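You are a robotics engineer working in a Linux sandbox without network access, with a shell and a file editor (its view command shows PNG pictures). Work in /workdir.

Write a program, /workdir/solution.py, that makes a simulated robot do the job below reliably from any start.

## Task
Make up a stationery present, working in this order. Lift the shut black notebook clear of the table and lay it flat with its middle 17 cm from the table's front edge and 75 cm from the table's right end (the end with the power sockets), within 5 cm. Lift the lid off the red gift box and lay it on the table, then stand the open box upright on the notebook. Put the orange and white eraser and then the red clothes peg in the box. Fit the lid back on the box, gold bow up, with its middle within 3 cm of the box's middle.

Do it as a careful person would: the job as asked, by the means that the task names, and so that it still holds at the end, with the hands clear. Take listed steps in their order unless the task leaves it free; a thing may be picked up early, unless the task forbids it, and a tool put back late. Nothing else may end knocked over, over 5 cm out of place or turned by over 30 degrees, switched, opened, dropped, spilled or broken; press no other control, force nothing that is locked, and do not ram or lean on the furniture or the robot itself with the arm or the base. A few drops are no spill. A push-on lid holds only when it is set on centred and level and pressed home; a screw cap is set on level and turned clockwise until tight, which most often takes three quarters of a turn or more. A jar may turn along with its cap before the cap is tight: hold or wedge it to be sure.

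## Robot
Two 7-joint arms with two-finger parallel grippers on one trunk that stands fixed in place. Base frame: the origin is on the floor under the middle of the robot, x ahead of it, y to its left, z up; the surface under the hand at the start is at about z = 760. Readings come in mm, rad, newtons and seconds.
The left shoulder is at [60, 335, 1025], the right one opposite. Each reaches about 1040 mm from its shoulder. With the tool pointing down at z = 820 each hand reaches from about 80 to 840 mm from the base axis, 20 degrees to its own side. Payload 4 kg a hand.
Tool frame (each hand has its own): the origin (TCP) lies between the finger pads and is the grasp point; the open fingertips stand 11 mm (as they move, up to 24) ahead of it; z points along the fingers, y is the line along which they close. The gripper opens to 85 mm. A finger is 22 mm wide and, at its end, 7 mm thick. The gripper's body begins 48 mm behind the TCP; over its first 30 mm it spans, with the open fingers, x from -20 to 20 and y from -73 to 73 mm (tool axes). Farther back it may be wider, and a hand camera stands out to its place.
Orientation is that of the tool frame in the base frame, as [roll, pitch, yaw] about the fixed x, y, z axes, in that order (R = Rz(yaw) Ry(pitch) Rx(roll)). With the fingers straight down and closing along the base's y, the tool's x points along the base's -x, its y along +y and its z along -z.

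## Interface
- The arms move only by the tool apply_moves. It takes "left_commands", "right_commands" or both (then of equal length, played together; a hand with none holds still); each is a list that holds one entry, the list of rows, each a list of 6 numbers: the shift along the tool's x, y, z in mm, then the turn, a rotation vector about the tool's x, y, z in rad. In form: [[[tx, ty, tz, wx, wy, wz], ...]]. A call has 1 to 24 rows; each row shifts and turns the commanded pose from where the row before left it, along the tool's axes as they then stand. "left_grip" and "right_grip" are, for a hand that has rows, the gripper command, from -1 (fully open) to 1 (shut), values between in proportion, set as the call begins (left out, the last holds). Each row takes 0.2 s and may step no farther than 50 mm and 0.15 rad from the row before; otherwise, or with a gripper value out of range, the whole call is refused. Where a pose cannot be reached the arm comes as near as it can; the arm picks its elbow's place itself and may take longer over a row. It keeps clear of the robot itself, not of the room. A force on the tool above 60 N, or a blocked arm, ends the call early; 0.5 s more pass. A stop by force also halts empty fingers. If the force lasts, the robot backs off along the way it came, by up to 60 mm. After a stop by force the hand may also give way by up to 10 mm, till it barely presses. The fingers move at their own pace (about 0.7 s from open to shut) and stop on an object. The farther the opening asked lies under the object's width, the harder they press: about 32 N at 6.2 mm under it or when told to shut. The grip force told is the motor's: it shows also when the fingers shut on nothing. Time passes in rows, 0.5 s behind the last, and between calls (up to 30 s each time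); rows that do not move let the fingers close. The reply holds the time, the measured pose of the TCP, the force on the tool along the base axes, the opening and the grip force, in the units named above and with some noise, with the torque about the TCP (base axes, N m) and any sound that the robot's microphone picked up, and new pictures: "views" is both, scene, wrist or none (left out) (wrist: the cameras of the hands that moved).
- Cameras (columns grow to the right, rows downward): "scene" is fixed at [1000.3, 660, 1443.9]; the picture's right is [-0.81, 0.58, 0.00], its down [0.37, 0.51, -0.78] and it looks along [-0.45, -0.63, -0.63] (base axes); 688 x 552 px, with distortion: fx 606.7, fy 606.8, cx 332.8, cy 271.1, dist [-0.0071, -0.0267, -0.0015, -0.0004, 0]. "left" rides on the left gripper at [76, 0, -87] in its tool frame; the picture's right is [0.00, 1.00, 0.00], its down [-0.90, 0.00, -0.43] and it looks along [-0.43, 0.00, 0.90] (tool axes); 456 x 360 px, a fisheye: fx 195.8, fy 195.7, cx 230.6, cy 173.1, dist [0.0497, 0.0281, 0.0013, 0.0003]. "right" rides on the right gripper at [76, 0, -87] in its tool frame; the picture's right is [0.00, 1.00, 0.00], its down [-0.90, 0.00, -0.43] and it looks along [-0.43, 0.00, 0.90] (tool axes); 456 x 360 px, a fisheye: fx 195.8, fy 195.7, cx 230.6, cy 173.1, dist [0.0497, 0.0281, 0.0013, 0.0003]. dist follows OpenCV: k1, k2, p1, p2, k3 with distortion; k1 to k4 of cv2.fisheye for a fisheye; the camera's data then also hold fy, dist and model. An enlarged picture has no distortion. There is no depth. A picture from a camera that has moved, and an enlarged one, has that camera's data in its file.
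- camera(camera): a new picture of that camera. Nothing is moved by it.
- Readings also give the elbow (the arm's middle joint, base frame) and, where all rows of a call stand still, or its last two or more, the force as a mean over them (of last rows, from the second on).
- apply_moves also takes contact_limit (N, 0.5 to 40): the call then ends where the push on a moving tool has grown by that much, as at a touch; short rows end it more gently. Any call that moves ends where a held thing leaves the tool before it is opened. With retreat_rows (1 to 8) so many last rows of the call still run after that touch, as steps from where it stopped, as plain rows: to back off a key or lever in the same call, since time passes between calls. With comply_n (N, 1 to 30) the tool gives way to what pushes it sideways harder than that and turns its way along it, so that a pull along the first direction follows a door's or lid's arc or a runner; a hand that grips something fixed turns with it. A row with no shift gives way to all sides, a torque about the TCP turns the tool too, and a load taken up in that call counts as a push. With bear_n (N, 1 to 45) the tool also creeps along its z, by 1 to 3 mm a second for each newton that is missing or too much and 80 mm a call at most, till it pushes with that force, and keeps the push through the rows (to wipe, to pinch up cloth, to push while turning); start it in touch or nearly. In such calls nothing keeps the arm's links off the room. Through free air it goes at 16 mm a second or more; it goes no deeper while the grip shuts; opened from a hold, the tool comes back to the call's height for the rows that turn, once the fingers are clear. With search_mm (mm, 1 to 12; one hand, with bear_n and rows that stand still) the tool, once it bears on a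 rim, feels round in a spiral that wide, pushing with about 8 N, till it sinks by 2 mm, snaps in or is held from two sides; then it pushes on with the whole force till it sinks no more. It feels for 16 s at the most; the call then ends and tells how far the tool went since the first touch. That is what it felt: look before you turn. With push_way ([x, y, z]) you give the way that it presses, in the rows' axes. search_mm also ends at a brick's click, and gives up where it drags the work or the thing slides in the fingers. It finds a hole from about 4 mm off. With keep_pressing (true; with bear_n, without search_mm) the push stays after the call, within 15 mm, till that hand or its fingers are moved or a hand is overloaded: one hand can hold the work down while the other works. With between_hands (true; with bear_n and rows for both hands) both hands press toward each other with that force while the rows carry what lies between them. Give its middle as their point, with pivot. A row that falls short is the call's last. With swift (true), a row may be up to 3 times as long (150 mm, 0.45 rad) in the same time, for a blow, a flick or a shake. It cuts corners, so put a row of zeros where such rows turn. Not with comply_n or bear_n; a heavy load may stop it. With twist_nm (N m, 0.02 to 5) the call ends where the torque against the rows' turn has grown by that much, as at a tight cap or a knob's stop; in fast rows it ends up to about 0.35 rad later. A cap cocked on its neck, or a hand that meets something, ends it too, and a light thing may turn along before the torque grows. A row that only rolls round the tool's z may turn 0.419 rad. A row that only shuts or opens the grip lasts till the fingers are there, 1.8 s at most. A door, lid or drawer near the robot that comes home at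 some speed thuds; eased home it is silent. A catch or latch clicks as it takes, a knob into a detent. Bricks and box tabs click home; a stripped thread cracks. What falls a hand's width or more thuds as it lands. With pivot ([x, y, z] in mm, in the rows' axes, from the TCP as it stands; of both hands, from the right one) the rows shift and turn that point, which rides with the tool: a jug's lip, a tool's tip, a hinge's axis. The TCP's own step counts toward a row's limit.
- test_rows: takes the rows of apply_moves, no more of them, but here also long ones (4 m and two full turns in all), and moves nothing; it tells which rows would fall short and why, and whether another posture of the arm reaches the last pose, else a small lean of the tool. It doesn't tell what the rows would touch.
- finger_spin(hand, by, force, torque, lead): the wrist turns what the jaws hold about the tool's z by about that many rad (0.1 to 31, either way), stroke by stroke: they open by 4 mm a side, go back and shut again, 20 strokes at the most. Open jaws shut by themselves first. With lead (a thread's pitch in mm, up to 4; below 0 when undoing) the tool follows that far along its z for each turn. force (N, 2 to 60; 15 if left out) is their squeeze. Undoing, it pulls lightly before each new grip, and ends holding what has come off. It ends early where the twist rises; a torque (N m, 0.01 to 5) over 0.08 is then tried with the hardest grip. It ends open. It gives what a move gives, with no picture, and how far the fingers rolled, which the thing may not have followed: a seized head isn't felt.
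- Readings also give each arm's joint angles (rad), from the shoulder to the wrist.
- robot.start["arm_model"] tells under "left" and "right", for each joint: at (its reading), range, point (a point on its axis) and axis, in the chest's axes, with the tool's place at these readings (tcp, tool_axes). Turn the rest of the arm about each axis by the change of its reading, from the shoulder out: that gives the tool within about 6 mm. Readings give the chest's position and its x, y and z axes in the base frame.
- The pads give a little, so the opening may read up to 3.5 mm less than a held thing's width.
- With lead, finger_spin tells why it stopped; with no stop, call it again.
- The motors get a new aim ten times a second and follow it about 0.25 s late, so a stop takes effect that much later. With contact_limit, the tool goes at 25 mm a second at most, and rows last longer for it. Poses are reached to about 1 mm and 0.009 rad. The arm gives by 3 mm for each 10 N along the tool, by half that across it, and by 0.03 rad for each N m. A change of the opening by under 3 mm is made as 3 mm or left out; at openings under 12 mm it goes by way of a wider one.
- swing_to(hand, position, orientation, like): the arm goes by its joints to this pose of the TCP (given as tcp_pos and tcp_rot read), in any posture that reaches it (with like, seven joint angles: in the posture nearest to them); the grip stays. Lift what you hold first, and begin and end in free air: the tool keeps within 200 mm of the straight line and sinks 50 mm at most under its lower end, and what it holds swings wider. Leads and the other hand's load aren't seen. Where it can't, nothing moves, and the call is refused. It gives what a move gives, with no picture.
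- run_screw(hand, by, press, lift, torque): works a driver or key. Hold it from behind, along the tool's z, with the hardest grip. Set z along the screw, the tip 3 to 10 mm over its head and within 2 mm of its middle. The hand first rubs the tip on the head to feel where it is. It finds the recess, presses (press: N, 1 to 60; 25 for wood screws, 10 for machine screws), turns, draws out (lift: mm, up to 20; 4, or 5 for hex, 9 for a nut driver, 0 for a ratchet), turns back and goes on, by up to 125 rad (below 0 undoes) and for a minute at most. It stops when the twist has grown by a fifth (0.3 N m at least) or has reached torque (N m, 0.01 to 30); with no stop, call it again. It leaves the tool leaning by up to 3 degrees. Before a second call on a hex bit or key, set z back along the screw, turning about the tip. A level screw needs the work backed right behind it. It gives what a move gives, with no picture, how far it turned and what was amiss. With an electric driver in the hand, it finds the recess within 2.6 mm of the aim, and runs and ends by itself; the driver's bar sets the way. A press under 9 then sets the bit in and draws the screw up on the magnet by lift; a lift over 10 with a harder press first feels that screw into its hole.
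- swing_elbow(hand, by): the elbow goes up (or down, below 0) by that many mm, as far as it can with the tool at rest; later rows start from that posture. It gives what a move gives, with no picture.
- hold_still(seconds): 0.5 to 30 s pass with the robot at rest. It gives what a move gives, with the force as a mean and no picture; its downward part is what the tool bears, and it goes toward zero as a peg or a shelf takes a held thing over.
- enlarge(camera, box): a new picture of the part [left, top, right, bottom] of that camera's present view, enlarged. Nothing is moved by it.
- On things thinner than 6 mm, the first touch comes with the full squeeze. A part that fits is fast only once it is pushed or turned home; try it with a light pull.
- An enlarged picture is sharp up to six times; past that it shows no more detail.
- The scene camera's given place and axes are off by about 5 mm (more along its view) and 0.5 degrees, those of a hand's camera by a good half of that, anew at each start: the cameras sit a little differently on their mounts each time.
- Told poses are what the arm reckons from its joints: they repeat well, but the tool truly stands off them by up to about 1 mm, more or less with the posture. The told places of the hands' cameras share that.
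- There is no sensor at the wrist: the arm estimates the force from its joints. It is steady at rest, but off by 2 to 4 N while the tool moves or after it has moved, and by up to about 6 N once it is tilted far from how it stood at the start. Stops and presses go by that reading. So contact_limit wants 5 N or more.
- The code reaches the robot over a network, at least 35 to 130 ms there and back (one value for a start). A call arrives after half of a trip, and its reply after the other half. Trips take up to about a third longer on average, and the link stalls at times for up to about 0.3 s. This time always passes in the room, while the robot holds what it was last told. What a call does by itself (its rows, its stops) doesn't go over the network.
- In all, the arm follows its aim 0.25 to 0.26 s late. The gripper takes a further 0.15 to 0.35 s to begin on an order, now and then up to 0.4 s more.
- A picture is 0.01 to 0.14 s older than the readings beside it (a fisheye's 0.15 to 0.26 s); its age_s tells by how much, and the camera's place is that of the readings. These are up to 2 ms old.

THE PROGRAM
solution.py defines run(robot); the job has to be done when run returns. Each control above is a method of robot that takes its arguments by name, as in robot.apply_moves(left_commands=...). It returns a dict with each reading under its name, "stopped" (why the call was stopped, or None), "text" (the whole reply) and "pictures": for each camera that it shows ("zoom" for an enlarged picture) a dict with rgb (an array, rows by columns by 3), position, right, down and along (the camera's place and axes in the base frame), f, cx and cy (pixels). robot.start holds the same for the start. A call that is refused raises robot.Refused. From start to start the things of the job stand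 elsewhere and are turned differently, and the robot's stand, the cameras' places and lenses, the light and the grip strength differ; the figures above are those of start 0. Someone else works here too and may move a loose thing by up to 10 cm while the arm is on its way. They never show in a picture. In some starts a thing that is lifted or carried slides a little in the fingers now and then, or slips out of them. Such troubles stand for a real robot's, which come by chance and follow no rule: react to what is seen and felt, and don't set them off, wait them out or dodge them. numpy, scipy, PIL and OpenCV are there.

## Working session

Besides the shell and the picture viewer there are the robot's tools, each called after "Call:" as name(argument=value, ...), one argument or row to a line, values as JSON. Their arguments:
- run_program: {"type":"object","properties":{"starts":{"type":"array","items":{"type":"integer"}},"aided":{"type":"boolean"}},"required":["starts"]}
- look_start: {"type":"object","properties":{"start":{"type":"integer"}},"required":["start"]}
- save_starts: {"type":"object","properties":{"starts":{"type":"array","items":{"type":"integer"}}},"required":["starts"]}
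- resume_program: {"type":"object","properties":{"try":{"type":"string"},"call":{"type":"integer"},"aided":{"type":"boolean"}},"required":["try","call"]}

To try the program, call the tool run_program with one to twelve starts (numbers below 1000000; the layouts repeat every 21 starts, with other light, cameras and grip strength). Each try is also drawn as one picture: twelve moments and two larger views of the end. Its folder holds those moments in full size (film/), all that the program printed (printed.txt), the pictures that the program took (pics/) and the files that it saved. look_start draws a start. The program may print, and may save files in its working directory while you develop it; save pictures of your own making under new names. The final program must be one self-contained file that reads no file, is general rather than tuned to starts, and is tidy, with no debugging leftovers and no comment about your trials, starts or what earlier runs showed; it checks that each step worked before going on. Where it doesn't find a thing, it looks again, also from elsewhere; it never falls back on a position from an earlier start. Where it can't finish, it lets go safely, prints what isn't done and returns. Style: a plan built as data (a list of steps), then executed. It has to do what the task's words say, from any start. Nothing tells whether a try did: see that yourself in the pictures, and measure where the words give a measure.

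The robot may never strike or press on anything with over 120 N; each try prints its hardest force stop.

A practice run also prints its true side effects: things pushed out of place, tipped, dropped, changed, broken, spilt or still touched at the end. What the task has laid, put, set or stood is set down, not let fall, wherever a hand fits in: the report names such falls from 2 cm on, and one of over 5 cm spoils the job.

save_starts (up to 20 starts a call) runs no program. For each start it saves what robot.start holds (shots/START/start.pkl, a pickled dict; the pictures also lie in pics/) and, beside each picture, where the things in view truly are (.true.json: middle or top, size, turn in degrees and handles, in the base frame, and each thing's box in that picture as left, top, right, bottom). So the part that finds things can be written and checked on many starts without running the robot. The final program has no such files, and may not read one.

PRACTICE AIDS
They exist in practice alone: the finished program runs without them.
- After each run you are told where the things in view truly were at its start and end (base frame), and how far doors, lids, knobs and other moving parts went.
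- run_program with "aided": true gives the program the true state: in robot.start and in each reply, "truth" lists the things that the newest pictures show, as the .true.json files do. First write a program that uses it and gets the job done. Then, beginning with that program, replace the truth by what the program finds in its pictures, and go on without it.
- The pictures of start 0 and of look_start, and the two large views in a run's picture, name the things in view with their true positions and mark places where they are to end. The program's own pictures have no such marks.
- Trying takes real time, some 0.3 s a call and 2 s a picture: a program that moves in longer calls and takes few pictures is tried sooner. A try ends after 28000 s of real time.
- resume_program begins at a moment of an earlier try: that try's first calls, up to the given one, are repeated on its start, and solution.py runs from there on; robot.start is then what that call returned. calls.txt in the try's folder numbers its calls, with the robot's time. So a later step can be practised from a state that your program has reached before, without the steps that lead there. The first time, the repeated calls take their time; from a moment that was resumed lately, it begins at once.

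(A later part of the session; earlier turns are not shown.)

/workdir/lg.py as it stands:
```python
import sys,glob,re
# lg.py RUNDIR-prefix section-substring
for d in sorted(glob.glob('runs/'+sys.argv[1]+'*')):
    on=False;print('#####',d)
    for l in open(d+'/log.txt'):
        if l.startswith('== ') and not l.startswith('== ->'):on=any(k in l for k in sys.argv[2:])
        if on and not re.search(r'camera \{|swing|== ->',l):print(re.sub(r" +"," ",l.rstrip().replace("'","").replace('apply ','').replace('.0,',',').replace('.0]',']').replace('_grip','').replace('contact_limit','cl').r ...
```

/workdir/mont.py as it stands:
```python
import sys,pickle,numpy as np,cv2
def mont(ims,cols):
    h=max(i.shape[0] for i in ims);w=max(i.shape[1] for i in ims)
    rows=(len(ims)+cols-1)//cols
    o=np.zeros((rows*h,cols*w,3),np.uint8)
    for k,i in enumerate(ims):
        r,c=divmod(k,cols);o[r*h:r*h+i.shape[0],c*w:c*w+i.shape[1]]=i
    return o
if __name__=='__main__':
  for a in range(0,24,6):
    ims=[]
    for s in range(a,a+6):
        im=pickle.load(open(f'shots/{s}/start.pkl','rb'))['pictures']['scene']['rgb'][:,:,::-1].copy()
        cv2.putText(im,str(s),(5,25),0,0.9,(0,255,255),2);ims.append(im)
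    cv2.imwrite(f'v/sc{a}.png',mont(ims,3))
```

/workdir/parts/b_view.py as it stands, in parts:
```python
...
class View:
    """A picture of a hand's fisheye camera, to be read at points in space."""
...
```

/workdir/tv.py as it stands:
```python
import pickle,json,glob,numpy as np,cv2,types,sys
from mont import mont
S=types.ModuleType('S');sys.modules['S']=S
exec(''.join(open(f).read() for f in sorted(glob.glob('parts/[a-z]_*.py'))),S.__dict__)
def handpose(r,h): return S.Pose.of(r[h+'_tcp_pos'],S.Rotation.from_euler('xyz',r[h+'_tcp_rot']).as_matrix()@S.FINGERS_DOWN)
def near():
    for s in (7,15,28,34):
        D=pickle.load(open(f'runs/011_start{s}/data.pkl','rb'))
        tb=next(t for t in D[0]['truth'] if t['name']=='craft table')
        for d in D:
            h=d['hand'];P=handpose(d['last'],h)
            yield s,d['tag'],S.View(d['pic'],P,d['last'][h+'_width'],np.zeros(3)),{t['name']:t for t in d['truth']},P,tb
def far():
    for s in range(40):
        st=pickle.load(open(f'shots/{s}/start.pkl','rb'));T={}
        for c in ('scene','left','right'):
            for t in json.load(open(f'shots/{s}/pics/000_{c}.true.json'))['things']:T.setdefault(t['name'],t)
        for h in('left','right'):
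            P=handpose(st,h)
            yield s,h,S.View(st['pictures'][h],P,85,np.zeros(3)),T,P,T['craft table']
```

```bash
cd /workdir && cat >> tv.py <<'E'
def views(d):
    for n,h,dd,T in pickle.load(open(d+'/views.pkl','rb')):
        v=S.View.__new__(S.View);v.__dict__.update(dd);v.rgb=v.rgb.astype(np.float32);yield n,h,v,T
class AnyTable:
    def holds(s,p,m=0):return p[...,0]>400
E
cat > sv.py <<'E'
from tv import *
# sv.py rundir n n n : show views by call number
ims=[]
for n,h,v,T in views('runs/'+sys.argv[1]):
    if str(n) in sys.argv[2:]:
        im=v.rgb[:,:,::-1].astype(np.uint8).copy();cv2.putText(im,f'{n} {h}',(5,20),0,.6,(0,255,255),2);ims.append(im)
cv2.imwrite('v/a.png',mont(ims,min(3,len(ims))))
E
python3 sv.py 013_start7 123 133 135; python3 lg.py 013_start7 "find the n" "find the g"| grep -v "^ [0-9]"
```

```text
##### runs/013_start7
== find the gift box
 see lid 0.96 [581.2 146.6 828. ] yaw 89.9 lean [0.2 1.1]
 see lid 0.93 [581.3 146.5 827.8] yaw 90.0 lean [0.1 1. ]
 see lid 0.96 [583.3 151. 827.5] yaw 90.1 lean [-0.4 -0.4]
 see lid 0.95 [578.3 153.5 827.9] yaw 89.9 lean [ 0.1 -0.6]
== find the notebook
 see notebook 0.49 [818.1 410. 772.6] yaw 39.4 lean [8.4 1.8]
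 see notebook 0.57 [793.4 424. 772.9] yaw 38.2 lean [1.1 0.5]
 see notebook 0.43 [802. 429.6 765.8] yaw 38.3 lean [-1.2 2.7]
 see notebook 0.71 [614.4 161.5 780.3] yaw 90.3 lean [1.6 0.2]
 see notebook 0.45 [580.2 178.8 773.9] yaw -0.4 lean [0.4 0.3]
 see notebook 0.45 [541.3 148.7 772.1] yaw 89.5 lean [ 0.1 -0.4]
 see notebook 0.45 [604.1 181.7 769.5] yaw -0.5 lean [-0.1 0.3]
 see notebook 0.54 [ 378.1 -102.6 775.3] yaw 67.5 lean [ 0.9 -2.3]
 see notebook 0.81 [367.2 -98.7 774.5] yaw 66.7 lean [ 0.2 -0.6]
 see notebook 0.81 [366.8 -98.7 774. ] yaw 66.7 lean [ 0.4 -0.5]
 see notebook 0.81 [370.4 -97.5 774. ] yaw 66.8 lean [-0.2 0.3]
 see notebook 0.78 [ 371.8 -101. 774.2] yaw 66.8 lean [0. 0.1]
```

View /workdir/v/a.png

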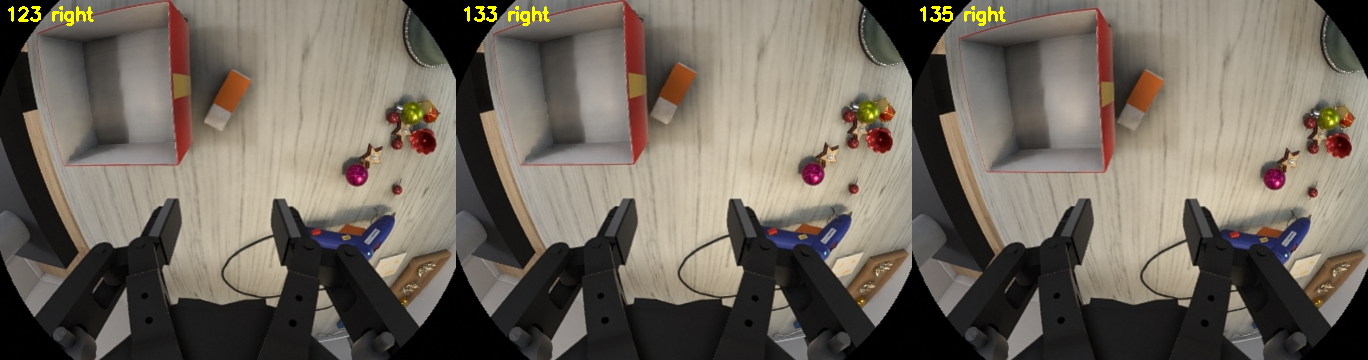

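```bash
cd /workdir && ls && wc -l parts/*.py && cat parts/a_geom.py parts/b_view.py
```

```text
__pycache__
build.sh
dev
lg.py
m.py
mont.py
parts
pics
runs
shots
solution.py
start0
sv.py
t1.py
t2.py
t3.py
t4.py
t5.py
tab.py
tab2.py
tv.py
v
  106 parts/a_geom.py
   59 parts/b_view.py
  277 parts/c_find.py
  168 parts/d_arms.py
  552 parts/e_job.py
 1162 total
"""Make up a stationery present: notebook, gift box, eraser, clothes peg and lid.

Lengths are in mm, angles in rad and forces in N, in the robot's base frame unless said otherwise.
"""
from dataclasses import dataclass
from functools import partial
from itertools import product

import cv2
import numpy as np
from scipy.optimize import least_squares
from scipy.spatial.transform import Rotation

TABLE_Z = 760.0
QUARTER = np.pi / 2
UP = np.array([0.0, 0.0, 1.0])
FINGERS_DOWN = np.diag([-1.0, 1.0, -1.0])
SIDE = {"left": 1, "right": -1}


class Trouble(Exception):
    """An action did not go as it should; the step is to be tried afresh."""


# ---------------------------------------------------------------- geometry

def wrap(angle, period=2 * np.pi):
    return (angle + period / 2) % period - period / 2


def heading(angle):
    return np.array([np.cos(angle), np.sin(angle), 0.0])


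def turn(vector):
    return Rotation.from_rotvec(vector).as_matrix()


def leaning(toward):
    """The rotation that tips the vertical toward a level vector, by that vector's length."""
    return turn(np.cross(UP, [toward[0], toward[1], 0.0]))


def apart(a, b):
    return float(np.hypot(a[0] - b[0], a[1] - b[1]))


class Pose:
    """A place, a yaw that counts whole turns, and the level vector toward which the top leans."""

    def __init__(self, place, yaw=0.0, lean=(0.0, 0.0)):
        self.place = np.array(place, float)
        self.yaw = float(yaw)
        self.lean = np.array(lean[:2], float)
        self.axes = leaning(self.lean) @ turn(self.yaw * UP)

    @staticmethod
    def of(place, axes, near_yaw=0.0):
        top = axes[:, 2]
        slant = np.hypot(top[0], top[1])
        lean = top[:2] * np.arctan2(slant, top[2]) / max(slant, 1e-12)
        level = leaning(-lean) @ axes
        return Pose(place, near_yaw + wrap(np.arctan2(level[1, 0], level[0, 0]) - near_yaw), lean)

    @property
    def tool_axes(self):
        return self.axes @ FINGERS_DOWN

    def outer(self, points):
        return self.place + np.asarray(points, float) @ self.axes.T

    def inner(self, points):
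        return (np.asarray(points, float) - self.place) @ self.axes

    def shifted(self, shift):
        return Pose(self.place + shift, self.yaw, self.lean)

    def turned(self, angle):
        return Pose(self.place, self.yaw + angle, self.lean)

    def at_height(self, z):
        return self.shifted((z - self.place[2]) * UP)

    def toward(self, other, share):
        return Pose(self.place + share * (other.place - self.place),
                    self.yaw + share * (other.yaw - self.yaw),
                    self.lean + share * (other.lean - self.lean))

    def carried(self, start, end):
        """Where this pose gets to if it rides along with a body that goes from start to end."""
        return Pose.of(end.outer(start.inner(self.place)), end.axes @ start.axes.T @ self.axes,
                       self.yaw + end.yaw - start.yaw)


def fingertip_reach(opening):
    """How far the fingertips stand ahead of the TCP; they swing on parallel links."""
    return np.sqrt(57.15 ** 2 - (opening / 2 - 5.5) ** 2) - 33.1


def finger_sections(opening):
    """Rectangular cuts through both fingers from the tips up, in the axes of the hand's Pose."""
    pad, tip = opening / 2, -fingertip_reach(opening)
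    cuts = [(tip, 11, pad, pad + 7), (tip + 34, 11, pad, pad + 13), (tip + 44, 14, pad - 1, pad + 22),
            (tip + 55, 17, pad - 6, pad + 35), (66, 20, 0, max(62, pad + 31))]
    return np.array([[[(x * half, side * y, z) for x in (-1, 1) for y in (near, far)]
                      for z, half, near, far in cuts] for side in (-1, 1)])


# ---------------------------------------------------------------- pictures

class View:
    """A picture of a hand's fisheye camera, to be read at points in space."""

    def __init__(self, picture, hand_pose, opening, mount_error):
        self.rgb = np.asarray(picture["rgb"], np.float32)
        self.origin = np.array(picture["position"]) + hand_pose.axes @ mount_error
        self.axes = np.array([picture["right"], picture["down"], picture["along"]])
        self.focal = np.array([picture["f"], picture["fy"]])
        self.centre = np.array([picture["cx"], picture["cy"]])
        self.dist = np.array(picture["dist"])
        rows, columns = np.indices(self.rgb.shape[:2])
        self.open = (np.hypot(columns - self.centre[0], rows - self.centre[1]) < 1.2 * self.focal[0]).astype(np.uint8)
        for finger in hand_pose.outer(finger_sections(opening)):
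            for lower, upper in zip(finger, finger[1:]):
                self.cover(np.vstack([lower, upper]))
        self.cover(hand_pose.outer(list(product((-20, 20), (-70, 0, 70), (50, 66)))))

    def pixels(self, points):
        local = (points - self.origin) @ self.axes.T
        radius = np.maximum(np.hypot(local[..., 0], local[..., 1]), 1e-9)
        angle = np.arctan2(radius, local[..., 2])
        bent = angle * np.polyval([*self.dist[::-1], 1.0], angle ** 2)
        return (self.centre + self.focal * local[..., :2] * (bent / radius)[..., None]).astype(np.float32)

    def cover(self, corners):
        """Leave out the part of the picture that a convex body hides."""
        between = [corners[:, None] * share + corners[None] * (1 - share) for share in (0.25, 0.5)]
        hull = cv2.convexHull(np.round(self.pixels(np.reshape(between, (-1, 3)))).astype(np.int32))
        cv2.fillConvexPoly(self.open, hull, 0)
        cv2.polylines(self.open, [hull], True, 0, 9)

    def read(self, points):
        """The colours at a grid of points, and which of the points are in sight."""
        pixels = self.pixels(points)
        colours = cv2.remap(self.rgb, pixels, None, cv2.INTER_CUBIC, borderMode=cv2.BORDER_REPLICATE)
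        return np.maximum(colours, 0), cv2.remap(self.open, pixels, None, cv2.INTER_NEAREST) > 0

    def patch(self, pose, xs, ys):
        """The colours over a rectangle given in a pose's axes."""
        x, y = np.meshgrid(np.linspace(*xs, 12), np.linspace(*ys, 12))
        return self.read(pose.outer(np.dstack([x, y, 0 * x])))[0]

    def plan(self, z, radius, cell, middle=None):
        """The level plane at z seen from above: its points, their colours, and which are in sight."""
        middle = self.origin if middle is None else middle
        steps = np.arange(-radius, radius + cell / 2, cell)
        x, y = np.meshgrid(middle[0] + steps, middle[1] + steps)
        points = np.dstack([x, y, np.full_like(x, z)])
        return (points, *self.read(points))

    def balance(self, table):
        """Scale the colours so that the table top is about (1, 1, 1)."""
        points, colours, seen = self.plan(TABLE_Z, 300, 6)
        seen &= table.holds(points)
        self.rgb = self.rgb / np.maximum(np.median(colours[seen] if seen.any() else self.rgb[self.open > 0], axis=0), 1)
```

```bash
cd /workdir && cat parts/c_find.py
```

```text
# ---------------------------------------------------------------- finding things

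def redness(c):
    return (c[..., 0] - c[..., 1]) / (c[..., 0] + c[..., 1] + 0.1)


def yellowness(c):
    return (c[..., 1] - c[..., 2]) / (c[..., 1] + c[..., 2] + 0.1)


def warmth(c):
    return (c[..., 0] - c[..., 2]) / (c[..., 0] + c[..., 2] + 0.1)


def darkness(c):
    return -np.log(c.mean(axis=-1) + 0.05)


def plain(c):
    """Whether a colour is grey like the table or the inside of the box."""
    return (np.abs(redness(c)) < 0.06) & (np.abs(yellowness(c)) < 0.1) & (darkness(c) < 1.0)


def orange(c, level):
    return (redness(c) > level) & (yellowness(c) > np.maximum(0.9 * level, 0.5 * redness(c)))


def red(c, level):
    return (redness(c) > level) & (yellowness(c) < 0.5 * redness(c))


def likeness(value, low, high, slack):
    """1 between low and high, and less the farther outside."""
    return float(np.exp(-0.5 * (max(low - value, value - high, 0) / slack) ** 2))


def blurred(image, sigma):
    return cv2.GaussianBlur(image.astype(np.float32), (0, 0), sigma)


class Table:
    """The table top, by the corner where its front edge meets its right end."""

    def __init__(self, corner):
        self.corner = corner

    def holds(self, points, margin=0.0):
        local = self.corner.inner(points)
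        return (local[..., 0] > margin) & (local[..., 1] > margin)


def find_table(views):
    """The table in views along its front edge, told from the warmer colour of the floor."""
    samples = []
    for view in views:
        points, colours, seen = view.plan(TABLE_Z, 390, 3)
        rises = np.gradient(blurred(-warmth(colours), 1.2))[::-1]
        seen = cv2.erode(seen.astype(np.uint8), np.ones((7, 7))) > 0
        samples.append(np.dstack([points[..., :2], *rises])[seen])
    samples = np.vstack(samples)

    def edge(angle, chosen):
        """The strength and the offset of the best straight edge that faces this way."""
        way = heading(angle)[:2]
        offsets = chosen[:, :2] @ way
        bins = ((offsets - offsets.min()) / 3).astype(int)
        strength = np.bincount(bins, np.tanh(chosen[:, 2:] @ way / 0.04)) / np.maximum(np.bincount(bins), 40)
        return strength.max(), offsets.min() + 3 * (strength.argmax() + 0.5)

    (front_strength, front), yaw = max((edge(a, samples), a) for a in np.radians(np.arange(-10, 10.1, 0.25)))
    depth = samples[:, :2] @ heading(yaw)[:2] - front
    strip = samples[(depth > 15) & (depth < 210) & (samples[:, 1] < min(view.origin[1] for view in views))]
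    if front_strength < 0.25 or len(strip) == 0:
        return None
    end_strength, end = edge(yaw + QUARTER, strip)
    if end_strength < 0.4:
        return None
    return Table(Pose(front * heading(yaw) + end * heading(yaw + QUARTER) + TABLE_Z * UP, yaw))


@dataclass(frozen=True)
class Sighting:
    """Where a thing is: the middle of its top, with the yaw of its length; and how sure that is."""
    pose: Pose
    score: float


@dataclass(frozen=True)
class Outline:
    """A rectangle whose edge shows as a step (or as a thin line) in some quality of the colour."""
    half: tuple
    quality: callable
    contrast: float
    line: bool = False

    def edge_points(self, count):
        """Points along the four sides, the outward normals there, and each side's distance from the middle."""
        along = np.linspace(-0.86, 0.86, count)
        normals = np.repeat([[1.0, 0, 0], [0, 1.0, 0], [-1.0, 0, 0], [0, -1.0, 0]], count, axis=0)
        points = (normals + np.cross(UP, normals) * np.tile(along, 4)[:, None]) * [*self.half, 0]
        return points, normals, np.abs(normals[:, :2]) @ self.half

    def find(self, view, z, table, middle, radius):
        rough = self.search(view, z, table, middle, radius)
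        if rough.score > 0.3:
            yield self.fit(view, rough.pose)

    def search(self, view, z, table, middle, radius):
        """The best place and yaw for the outline at height z, within radius of middle."""
        cell = 2.5
        rim = int(np.hypot(*self.half) / cell) + 2
        grid, colours, seen = view.plan(z, radius + rim * cell, cell, middle)
        rise_y, rise_x = np.gradient(blurred(self.quality(colours), 0.8))
        points, normals, _ = self.edge_points(9)
        size = len(grid) - 2 * rim
        places = grid[rim:rim + size, rim:rim + size]
        allowed = table.holds(places) & seen[rim:rim + size, rim:rim + size]
        best = Sighting(None, 0.0)
        for yaw in np.arange(0, QUARTER if self.half[0] == self.half[1] else np.pi, 0.06):
            axes = turn(yaw * UP)
            sides = []
            for side, normal in zip(np.split(points @ axes.T, 4), normals[::9] @ axes.T):
                step = (rise_x * normal[0] + rise_y * normal[1]) * (4 if self.line else -4) / self.contrast
                step = np.where(seen, np.clip(step, -0.3, 1), np.float32(0.25))
                inset = side - normal * (2.0 if self.line else 0.0)
                sides.append(np.mean([step[j:j + size, i:i + size]
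                                      for i, j in np.round(inset[:, :2] / cell).astype(int) + rim], axis=0))
            score = np.mean(sides, axis=0) * allowed
            at = np.unravel_index(score.argmax(), score.shape)
            if score[at] > best.score:
                best = Sighting(Pose(places[at], yaw), float(score[at]))
        return best

    def fit(self, view, guess, reaches=(7.0, 4.0, 2.5), slack=(4.0, 0.03)):
        """The outline's pose near a guess, scored by the share of its visible edge that bears it out.

        slack tells how far the height (mm) and the lean (rad) are expected to differ from the guess.
        """
        points, normals, distances = self.edge_points(24)
        state = np.zeros(6)

        def posed(s):
            return Pose(guess.place + s[:3], guess.yaw + s[3], guess.lean + s[4:])

        def misses(s):
            pose = posed(s)
            eye, ends = pose.inner(view.origin), pose.inner(found)
            hits = eye + (ends - eye) * (eye[2] / (eye[2] - ends[:, 2]))[:, None]
            return (hits * normals).sum(axis=1) - distances

        def residuals(s):
            miss = misses(s)[clear] / 0.5
            return np.r_[np.sign(miss) * np.sqrt(np.log1p(miss ** 2)), s[:2] / 30, s[2] / slack[0], s[4:] / slack[1]]

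        for reach in reaches:
            offsets = np.arange(-reach - 2.5, reach + 2.6, 0.25)
            pose = posed(state)
            colours, seen = view.read(pose.outer(points[:, None] + normals[:, None] * offsets[:, None]))
            profile = cv2.GaussianBlur(self.quality(colours), (13, 1), 2.0)
            inside, on, outside = profile[:, :-20], profile[:, 10:-10], profile[:, 20:]
            strength = on - (inside + outside) / 2 if self.line else inside - outside
            sharpness = strength if self.line else profile[:, 7:-13] - profile[:, 13:-7]
            peak = sharpness.argmax(axis=1)
            seen = seen.all(axis=1)
            clear = seen & (strength[np.arange(len(peak)), peak] > 0.4 * self.contrast)
            if clear.sum() < 20:
                return Sighting(guess, 0.0)
            found = pose.outer(points + normals * offsets[peak + 10, None])
            state = least_squares(residuals, state, x_scale=[1, 1, 1, 0.01, 0.01, 0.01]).x
        return Sighting(posed(state), (clear & (np.abs(misses(state)) < 1.5)).sum() / max(seen.sum(), 52))


NOTEBOOK_OUTLINE = Outline((74.5, 52.0), darkness, 0.35)
LID_OUTLINE = Outline((64.0, 64.0), warmth, 0.35)
RIM_OUTLINE = Outline((59.8, 59.8), redness, 0.07, line=True)


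def find_notebooks(view, z, table, middle, radius):
    """Dark rectangles of the notebook's size."""
    for book in NOTEBOOK_OUTLINE.find(view, z, table, middle, radius):
        dark = np.median(darkness(view.patch(book.pose, (-60, 60), (-40, 40))))
        yield Sighting(book.pose, book.score * likeness(dark, 0.3, np.inf, 0.15))


def find_lids(view, z, table, middle, radius):
    """Red squares with a gold bow; the yaw runs along the bow, across the flat ribbon."""
    for lid in LID_OUTLINE.find(view, z, table, middle, radius):
        ways = [lid.pose.turned(angle) for angle in (0, QUARTER)]
        pose = max(ways, key=lambda way: sum(yellowness(view.patch(way, (-7, 7), ys)).mean()
                                             for ys in ((-62, -57), (57, 62))))
        warm = np.median(warmth(view.patch(pose, (-45, 45), (-45, 45))))
        yield Sighting(pose, lid.score * likeness(warm, 0.35, 1, 0.1))


def find_open_boxes(view, z, table, middle, radius):
    """Thin red rims round a pale inside."""
    for rim in RIM_OUTLINE.find(view, z, table, middle, radius):
        pale = np.median(redness(view.patch(rim.pose, (-50, 50), (-50, 50))))
        yield Sighting(rim.pose, rim.score * likeness(pale, -1, 0.08, 0.05))


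def blobs(view, colour, z, table, middle, radius):
    """The blobs of a colour on the plane at z: middle and axis, length, width, and how they fill that."""
    points, colours, seen = view.plan(z, radius + 40, 1.0, middle)
    colours, seen = blurred(colours, 1.0), seen & table.holds(points, -30)
    for level in (0.07, 0.11, 0.17):
        mask = cv2.morphologyEx((colour(colours, level) & seen).astype(np.uint8), cv2.MORPH_CLOSE, np.ones((4, 4)))
        _, labels, stats, _ = cv2.connectedComponentsWithStats(mask)
        areas = stats[:, cv2.CC_STAT_AREA]
        for label in np.flatnonzero((areas > 250) & (areas < 2000)):
            members = points[labels == label]
            axis = np.linalg.eigh(np.cov(members[:, :2].T))[1][:, 1]
            frame = Pose(members.mean(axis=0), np.arctan2(axis[1], axis[0]))
            low, high = np.percentile(frame.inner(members), [0.5, 99.5], axis=0)
            length, width = (high - low)[:2] + 1
            pose = Pose(frame.outer((low + high) / 2), frame.yaw)
            if table.holds(pose.place):
                yield pose, length, width, areas[label] / (length * width)


def plain_around(view, pose, half_length, half_width):
    """The share of an oval round a place that shows nothing coloured or black."""
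    angles = np.linspace(0, 2 * np.pi, 48, endpoint=False)
    oval = np.dstack([half_length * np.cos(angles), half_width * np.sin(angles), 0 * angles])
    return float(plain(view.read(pose.outer(oval))[0]).mean())


def find_erasers(view, z, table, middle, radius):
    """Evenly orange sleeves with a white end; the yaw points to that end."""
    for sleeve, length, width, fill in blobs(view, orange, z, table, middle, radius):
        ends = [(end, view.patch(end, (25, 37), (-6, 6)).mean(axis=(0, 1))) for end in (sleeve, sleeve.turned(np.pi))]
        (_, table_colour), (end, white) = sorted(ends, key=lambda pair: pair[1][2])
        eraser = Pose(end.outer([11, 0, 0]), end.yaw)
        hue = redness(view.patch(sleeve, (-15, 15), (-width / 4, width / 4)))
        yield Sighting(eraser, np.prod([
            likeness(length, 38, 47, 5), likeness(width, 13, 30, 4), likeness(fill, 0.8, 2, 0.12),
            likeness(hue.mean(), 0.12, 1, 0.025), likeness(hue.std() / hue.mean(), 0, 0.28, 0.1),
            likeness(white[2] / (table_colour[2] + 0.01), 1.1, np.inf, 0.2), likeness(warmth(white), -0.15, 0.1, 0.08),
            likeness(plain_around(view, eraser, 46, 26), 0.7, 1, 0.14)]))


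def find_pegs(view, z, table, middle, radius):
    """Slim red things of a peg's length; the yaw points to the jaws, away from the forked tail."""
    for body, length, width, _ in blobs(view, red, z, table, middle, radius):
        peg = max(body, body.turned(np.pi), key=lambda end: redness(view.patch(end, (20, 32), (-1.5, 1.5))).mean())
        hue = redness(view.patch(peg, (5, 28), (-2.5, 2.5)))
        yield Sighting(peg, np.prod([
            likeness(length, 66, 79, 7), likeness(width, 8, 20, 3), likeness(hue.std() / hue.mean(), 0, 0.35, 0.12),
            likeness(plain_around(view, peg, 48, 20), 0.7, 1, 0.14)]))


@dataclass(frozen=True)
class Thing:
    name: str
    find: callable
    hand: str                  # takes it, unless it lies far over on the other side
    height: float              # from its foot to the top that is looked for
    blocks: tuple              # the room it takes: half length, half width and rise above that top
    footings: tuple = (0.0,)   # how high above the table its foot may rest
    colour: callable = None

    def sightings(self, view, table, middle, radius):
        found = [sighting for footing in self.footings
                 for sighting in self.find(view, TABLE_Z + footing + self.height, table, middle, radius)]
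        return sorted(found, key=lambda sighting: -sighting.score)

    def footing(self, pose):
        return pose.place[2] - self.height - TABLE_Z


NOTEBOOK = Thing("notebook", find_notebooks, "right", 13.0, ((75, 58, 0),))
BOX = Thing("gift box", find_open_boxes, "left", 62.0, ((61, 61, 0),), (0.0, 13.0))
LID = Thing("lid", find_lids, "left", 28.0, ((65, 65, 0), (55, 16, 24)), (0.0, 36.0, 49.0))
ERASER = Thing("eraser", find_erasers, "right", 11.0, ((31, 11, 1),), colour=orange)
PEG = Thing("clothes peg", find_pegs, "left", 7.0, ((36, 7, 2),), colour=red)
```

```bash
cd /workdir && cat parts/d_arms.py
```

```text
# ---------------------------------------------------------------- the arms

UPPER_ARM, FOREARM, WRIST_TO_TCP = 421.0, 314.4, 309.5
CAMERA_PLACE = np.array([-76.0, 0.0, 87.0])  # in the axes of the hand's Pose
TRAVEL_Z = 890.0                             # empty fingers clear all things of the job at this height


def shoulder(hand):
    return np.array([60.0, 335.0 * SIDE[hand], 1025.0])


def plain_posture(hand, pose):
    """The joint angles with the elbow up and no twist in the arm, for a hand that points about down."""
    wrist = pose.outer(WRIST_TO_TCP * UP) - shoulder(hand)
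    bearing = np.arctan2(wrist[1], wrist[0])
    span = np.clip(np.linalg.norm(wrist), 200, UPPER_ARM + FOREARM - 1)
    elbow = np.pi - np.arccos((UPPER_ARM ** 2 + FOREARM ** 2 - span ** 2) / (2 * UPPER_ARM * FOREARM))
    lift = (np.arctan2(np.hypot(wrist[0], wrist[1]), wrist[2])
            - np.arccos((UPPER_ARM ** 2 + span ** 2 - FOREARM ** 2) / (2 * UPPER_ARM * span)))
    side = SIDE[hand]
    return [-side * bearing, lift, 0.0, elbow, 0.0, np.pi - lift - elbow, np.pi - side * (pose.yaw - bearing)]


def reachable(hand, *poses):
    """Whether the elbow stays a little bent and the wrist within its turn at all these poses."""
    postures = [plain_posture(hand, pose) for pose in poses]
    return all(0.47 < joints[3] < 2.42 and abs(joints[6]) < 2.8 for joints in postures)


def windings(hand, yaw, period):
    """The yaws, whole periods away from this one, that the hand's wrist may be able to take."""
    first = (SIDE[hand] * yaw + 0.8) % period - 0.8
    return SIDE[hand] * np.arange(first, 2 * np.pi + 0.4, period)


def hand_points(pose, opening):
    """Points all over the fingers, the gripper's body and its camera."""
    cuts = finger_sections(opening).reshape(2, -1, 2, 2, 3)
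    for axis, count in ((1, 6), (2, 4), (3, 4)):
        last = cuts.shape[axis] - 1
        at = np.linspace(0, last, last * count + 1)
        cuts = np.moveaxis(np.tensordot(np.maximum(1 - np.abs(at[:, None] - np.arange(last + 1)), 0), cuts, (1, axis)), 0, axis)
    body = product(np.linspace(-38, 38, 5), np.linspace(-45, 45, 5), (78, 110))
    camera = product(np.linspace(-98, -40, 5), np.linspace(-20, 20, 3), (76, 110))
    return pose.outer(np.vstack([cuts.reshape(-1, 3), list(body), list(camera)]))


def viewpoint(hand, target, yaw, distance):
    """The hand's pose that has a place in the clear part of its picture, leaning as far as reach demands."""
    home = (shoulder(hand) - target)[:2] / apart(shoulder(hand), target)
    for lean in np.arange(0, 0.75, 0.05):
        frame = Pose(target, yaw, lean * home)
        pose = Pose(frame.outer(distance * np.array([-0.08, 0, 1]) - CAMERA_PLACE), yaw, frame.lean)
        pose = pose.at_height(max(pose.place[2], TRAVEL_Z))
        if reachable(hand, pose):
            return pose
    return None


def row_count(start, end, step):
    angle = abs(end.yaw - start.yaw) + np.linalg.norm(end.lean - start.lean)
    return max(1, int(np.ceil(max(np.linalg.norm(end.place - start.place) / step, angle / min(0.14, 0.012 * step)))))


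def line(start, end, count):
    return [start.toward(end, (i + 1) / count) for i in range(count)]


class Arms:
    """Moves the hands to poses in the base frame, keeping track of the pose each was last told."""

    def __init__(self, robot):
        self.robot = robot
        self.reading = robot.start
        self.aim = {hand: Pose([0, 0, 0], side * np.pi) for hand, side in SIDE.items()}
        self.take_bearings(SIDE)
        self.mount_error = {hand: np.zeros(3) for hand in SIDE}

    def pose(self, hand):
        axes = Rotation.from_euler("xyz", self.reading[f"{hand}_tcp_rot"]).as_matrix() @ FINGERS_DOWN
        return Pose.of(self.reading[f"{hand}_tcp_pos"], axes, self.aim[hand].yaw)

    def opening(self, hand):
        return self.reading[f"{hand}_width"]

    def force(self, hand):
        return np.array(self.reading.get(f"{hand}_mean force", self.reading[f"{hand}_ft_force"]))

    def view(self, hand):
        picture = self.robot.camera(camera=hand)["pictures"][hand]
        return View(picture, self.pose(hand), np.clip(self.opening(hand), 0, 85), self.mount_error[hand])

    def follow(self, paths, opening=None, **options):
        """Play one pose a row for each hand. Returns why the robot stopped early, if it did."""
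        if opening is not None:
            options.update({f"{hand}_grip": float(np.clip(1 - 2 * opening / 85, -1, 1)) for hand in paths})
        for first in range(0, len(next(iter(paths.values()))), 24):
            parts = {hand: [self.aim[hand], *path[first:first + 24]] for hand, path in paths.items()}
            rows = {f"{hand}_commands": [[[*((b.place - a.place) @ a.tool_axes).tolist(),
                                           *Rotation.from_matrix(a.tool_axes.T @ b.tool_axes).as_rotvec().tolist()]
                                          for a, b in zip(part, part[1:])]] for hand, part in parts.items()}
            self.reading = self.robot.apply_moves(**rows, **options)
            if self.reading["stopped"] or "out of reach" in self.reading["text"]:
                self.aim.update({hand: part[len(part) // 2] for hand, part in parts.items()})
                self.take_bearings(parts)
                return self.reading["stopped"] or "the arm fell short"
            self.aim.update({hand: part[-1] for hand, part in parts.items()})
        return None

    def take_bearings(self, hands):
        """Carry on from where these hands are, rather than from where they were sent."""
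        self.aim.update({hand: self.pose(hand) for hand in hands})

    def move(self, targets, step, rest=0, **options):
        count = max(row_count(self.aim[hand], target, step) for hand, target in targets.items())
        return self.follow({hand: line(self.aim[hand], target, count) + [target] * rest
                            for hand, target in targets.items()}, **options)

    def go(self, targets, step=40.0, opening=None):
        """Go straight to these poses through free air, and make sure of being there."""
        for tolerance in (2.0, 3.0, 4.0):
            self.move(targets, step, rest=2, opening=opening)
            if self.reading["stopped"]:
                raise Trouble(self.reading["stopped"])
            misses = [max(np.linalg.norm(self.pose(hand).place - target.place),
                          60 * np.linalg.norm(self.pose(hand).axes - target.axes)) for hand, target in targets.items()]
            if max(misses) < tolerance:
                return
            self.take_bearings(targets)
        raise Trouble("the arm cannot get there")

    def rise(self, *hands, z=TRAVEL_Z):
        low = {hand: self.aim[hand].at_height(z) for hand in hands if self.aim[hand].place[2] < z - 3}
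        if low:
            self.go(low, step=20)

    def travel(self, hand, target, opening=None, step=40.0):
        """Up, across and, if the target is lower, not yet down."""
        self.rise(hand)
        self.go({hand: target.at_height(max(target.place[2], TRAVEL_Z))}, step, opening)

    def lower(self, hand, z, limit=6.0):
        """Go down to z or to a touch. Returns how far above z the hand stopped."""
        self.move({hand: self.aim[hand].at_height(z)}, 6.0, rest=1, contact_limit=limit)
        return self.pose(hand).place[2] - z

    def grip(self, hand, opening):
        self.follow({hand: [self.aim[hand]] * 5}, opening)
        return self.opening(hand)

    def park(self, hand):
        """Take the hand out of the way, and its arm to the plain posture."""
        spot = Pose([340.0, 480.0 * SIDE[hand], 950.0], SIDE[hand] * QUARTER)
        if np.linalg.norm(self.aim[hand].place - spot.place) < 5:
            return
        self.rise(hand)
        self.move({hand: spot}, 45.0, opening=60)
        self.swing(hand, spot)

    def swing(self, hand, pose):
        self.reading = self.robot.swing_to(
            hand=hand, position=pose.place.tolist(), like=[float(angle) for angle in plain_posture(hand, pose)],
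            orientation=Rotation.from_matrix(pose.tool_axes).as_euler("xyz").tolist())
        self.aim[hand] = pose
        if self.reading["stopped"]:
            self.take_bearings([hand])
```

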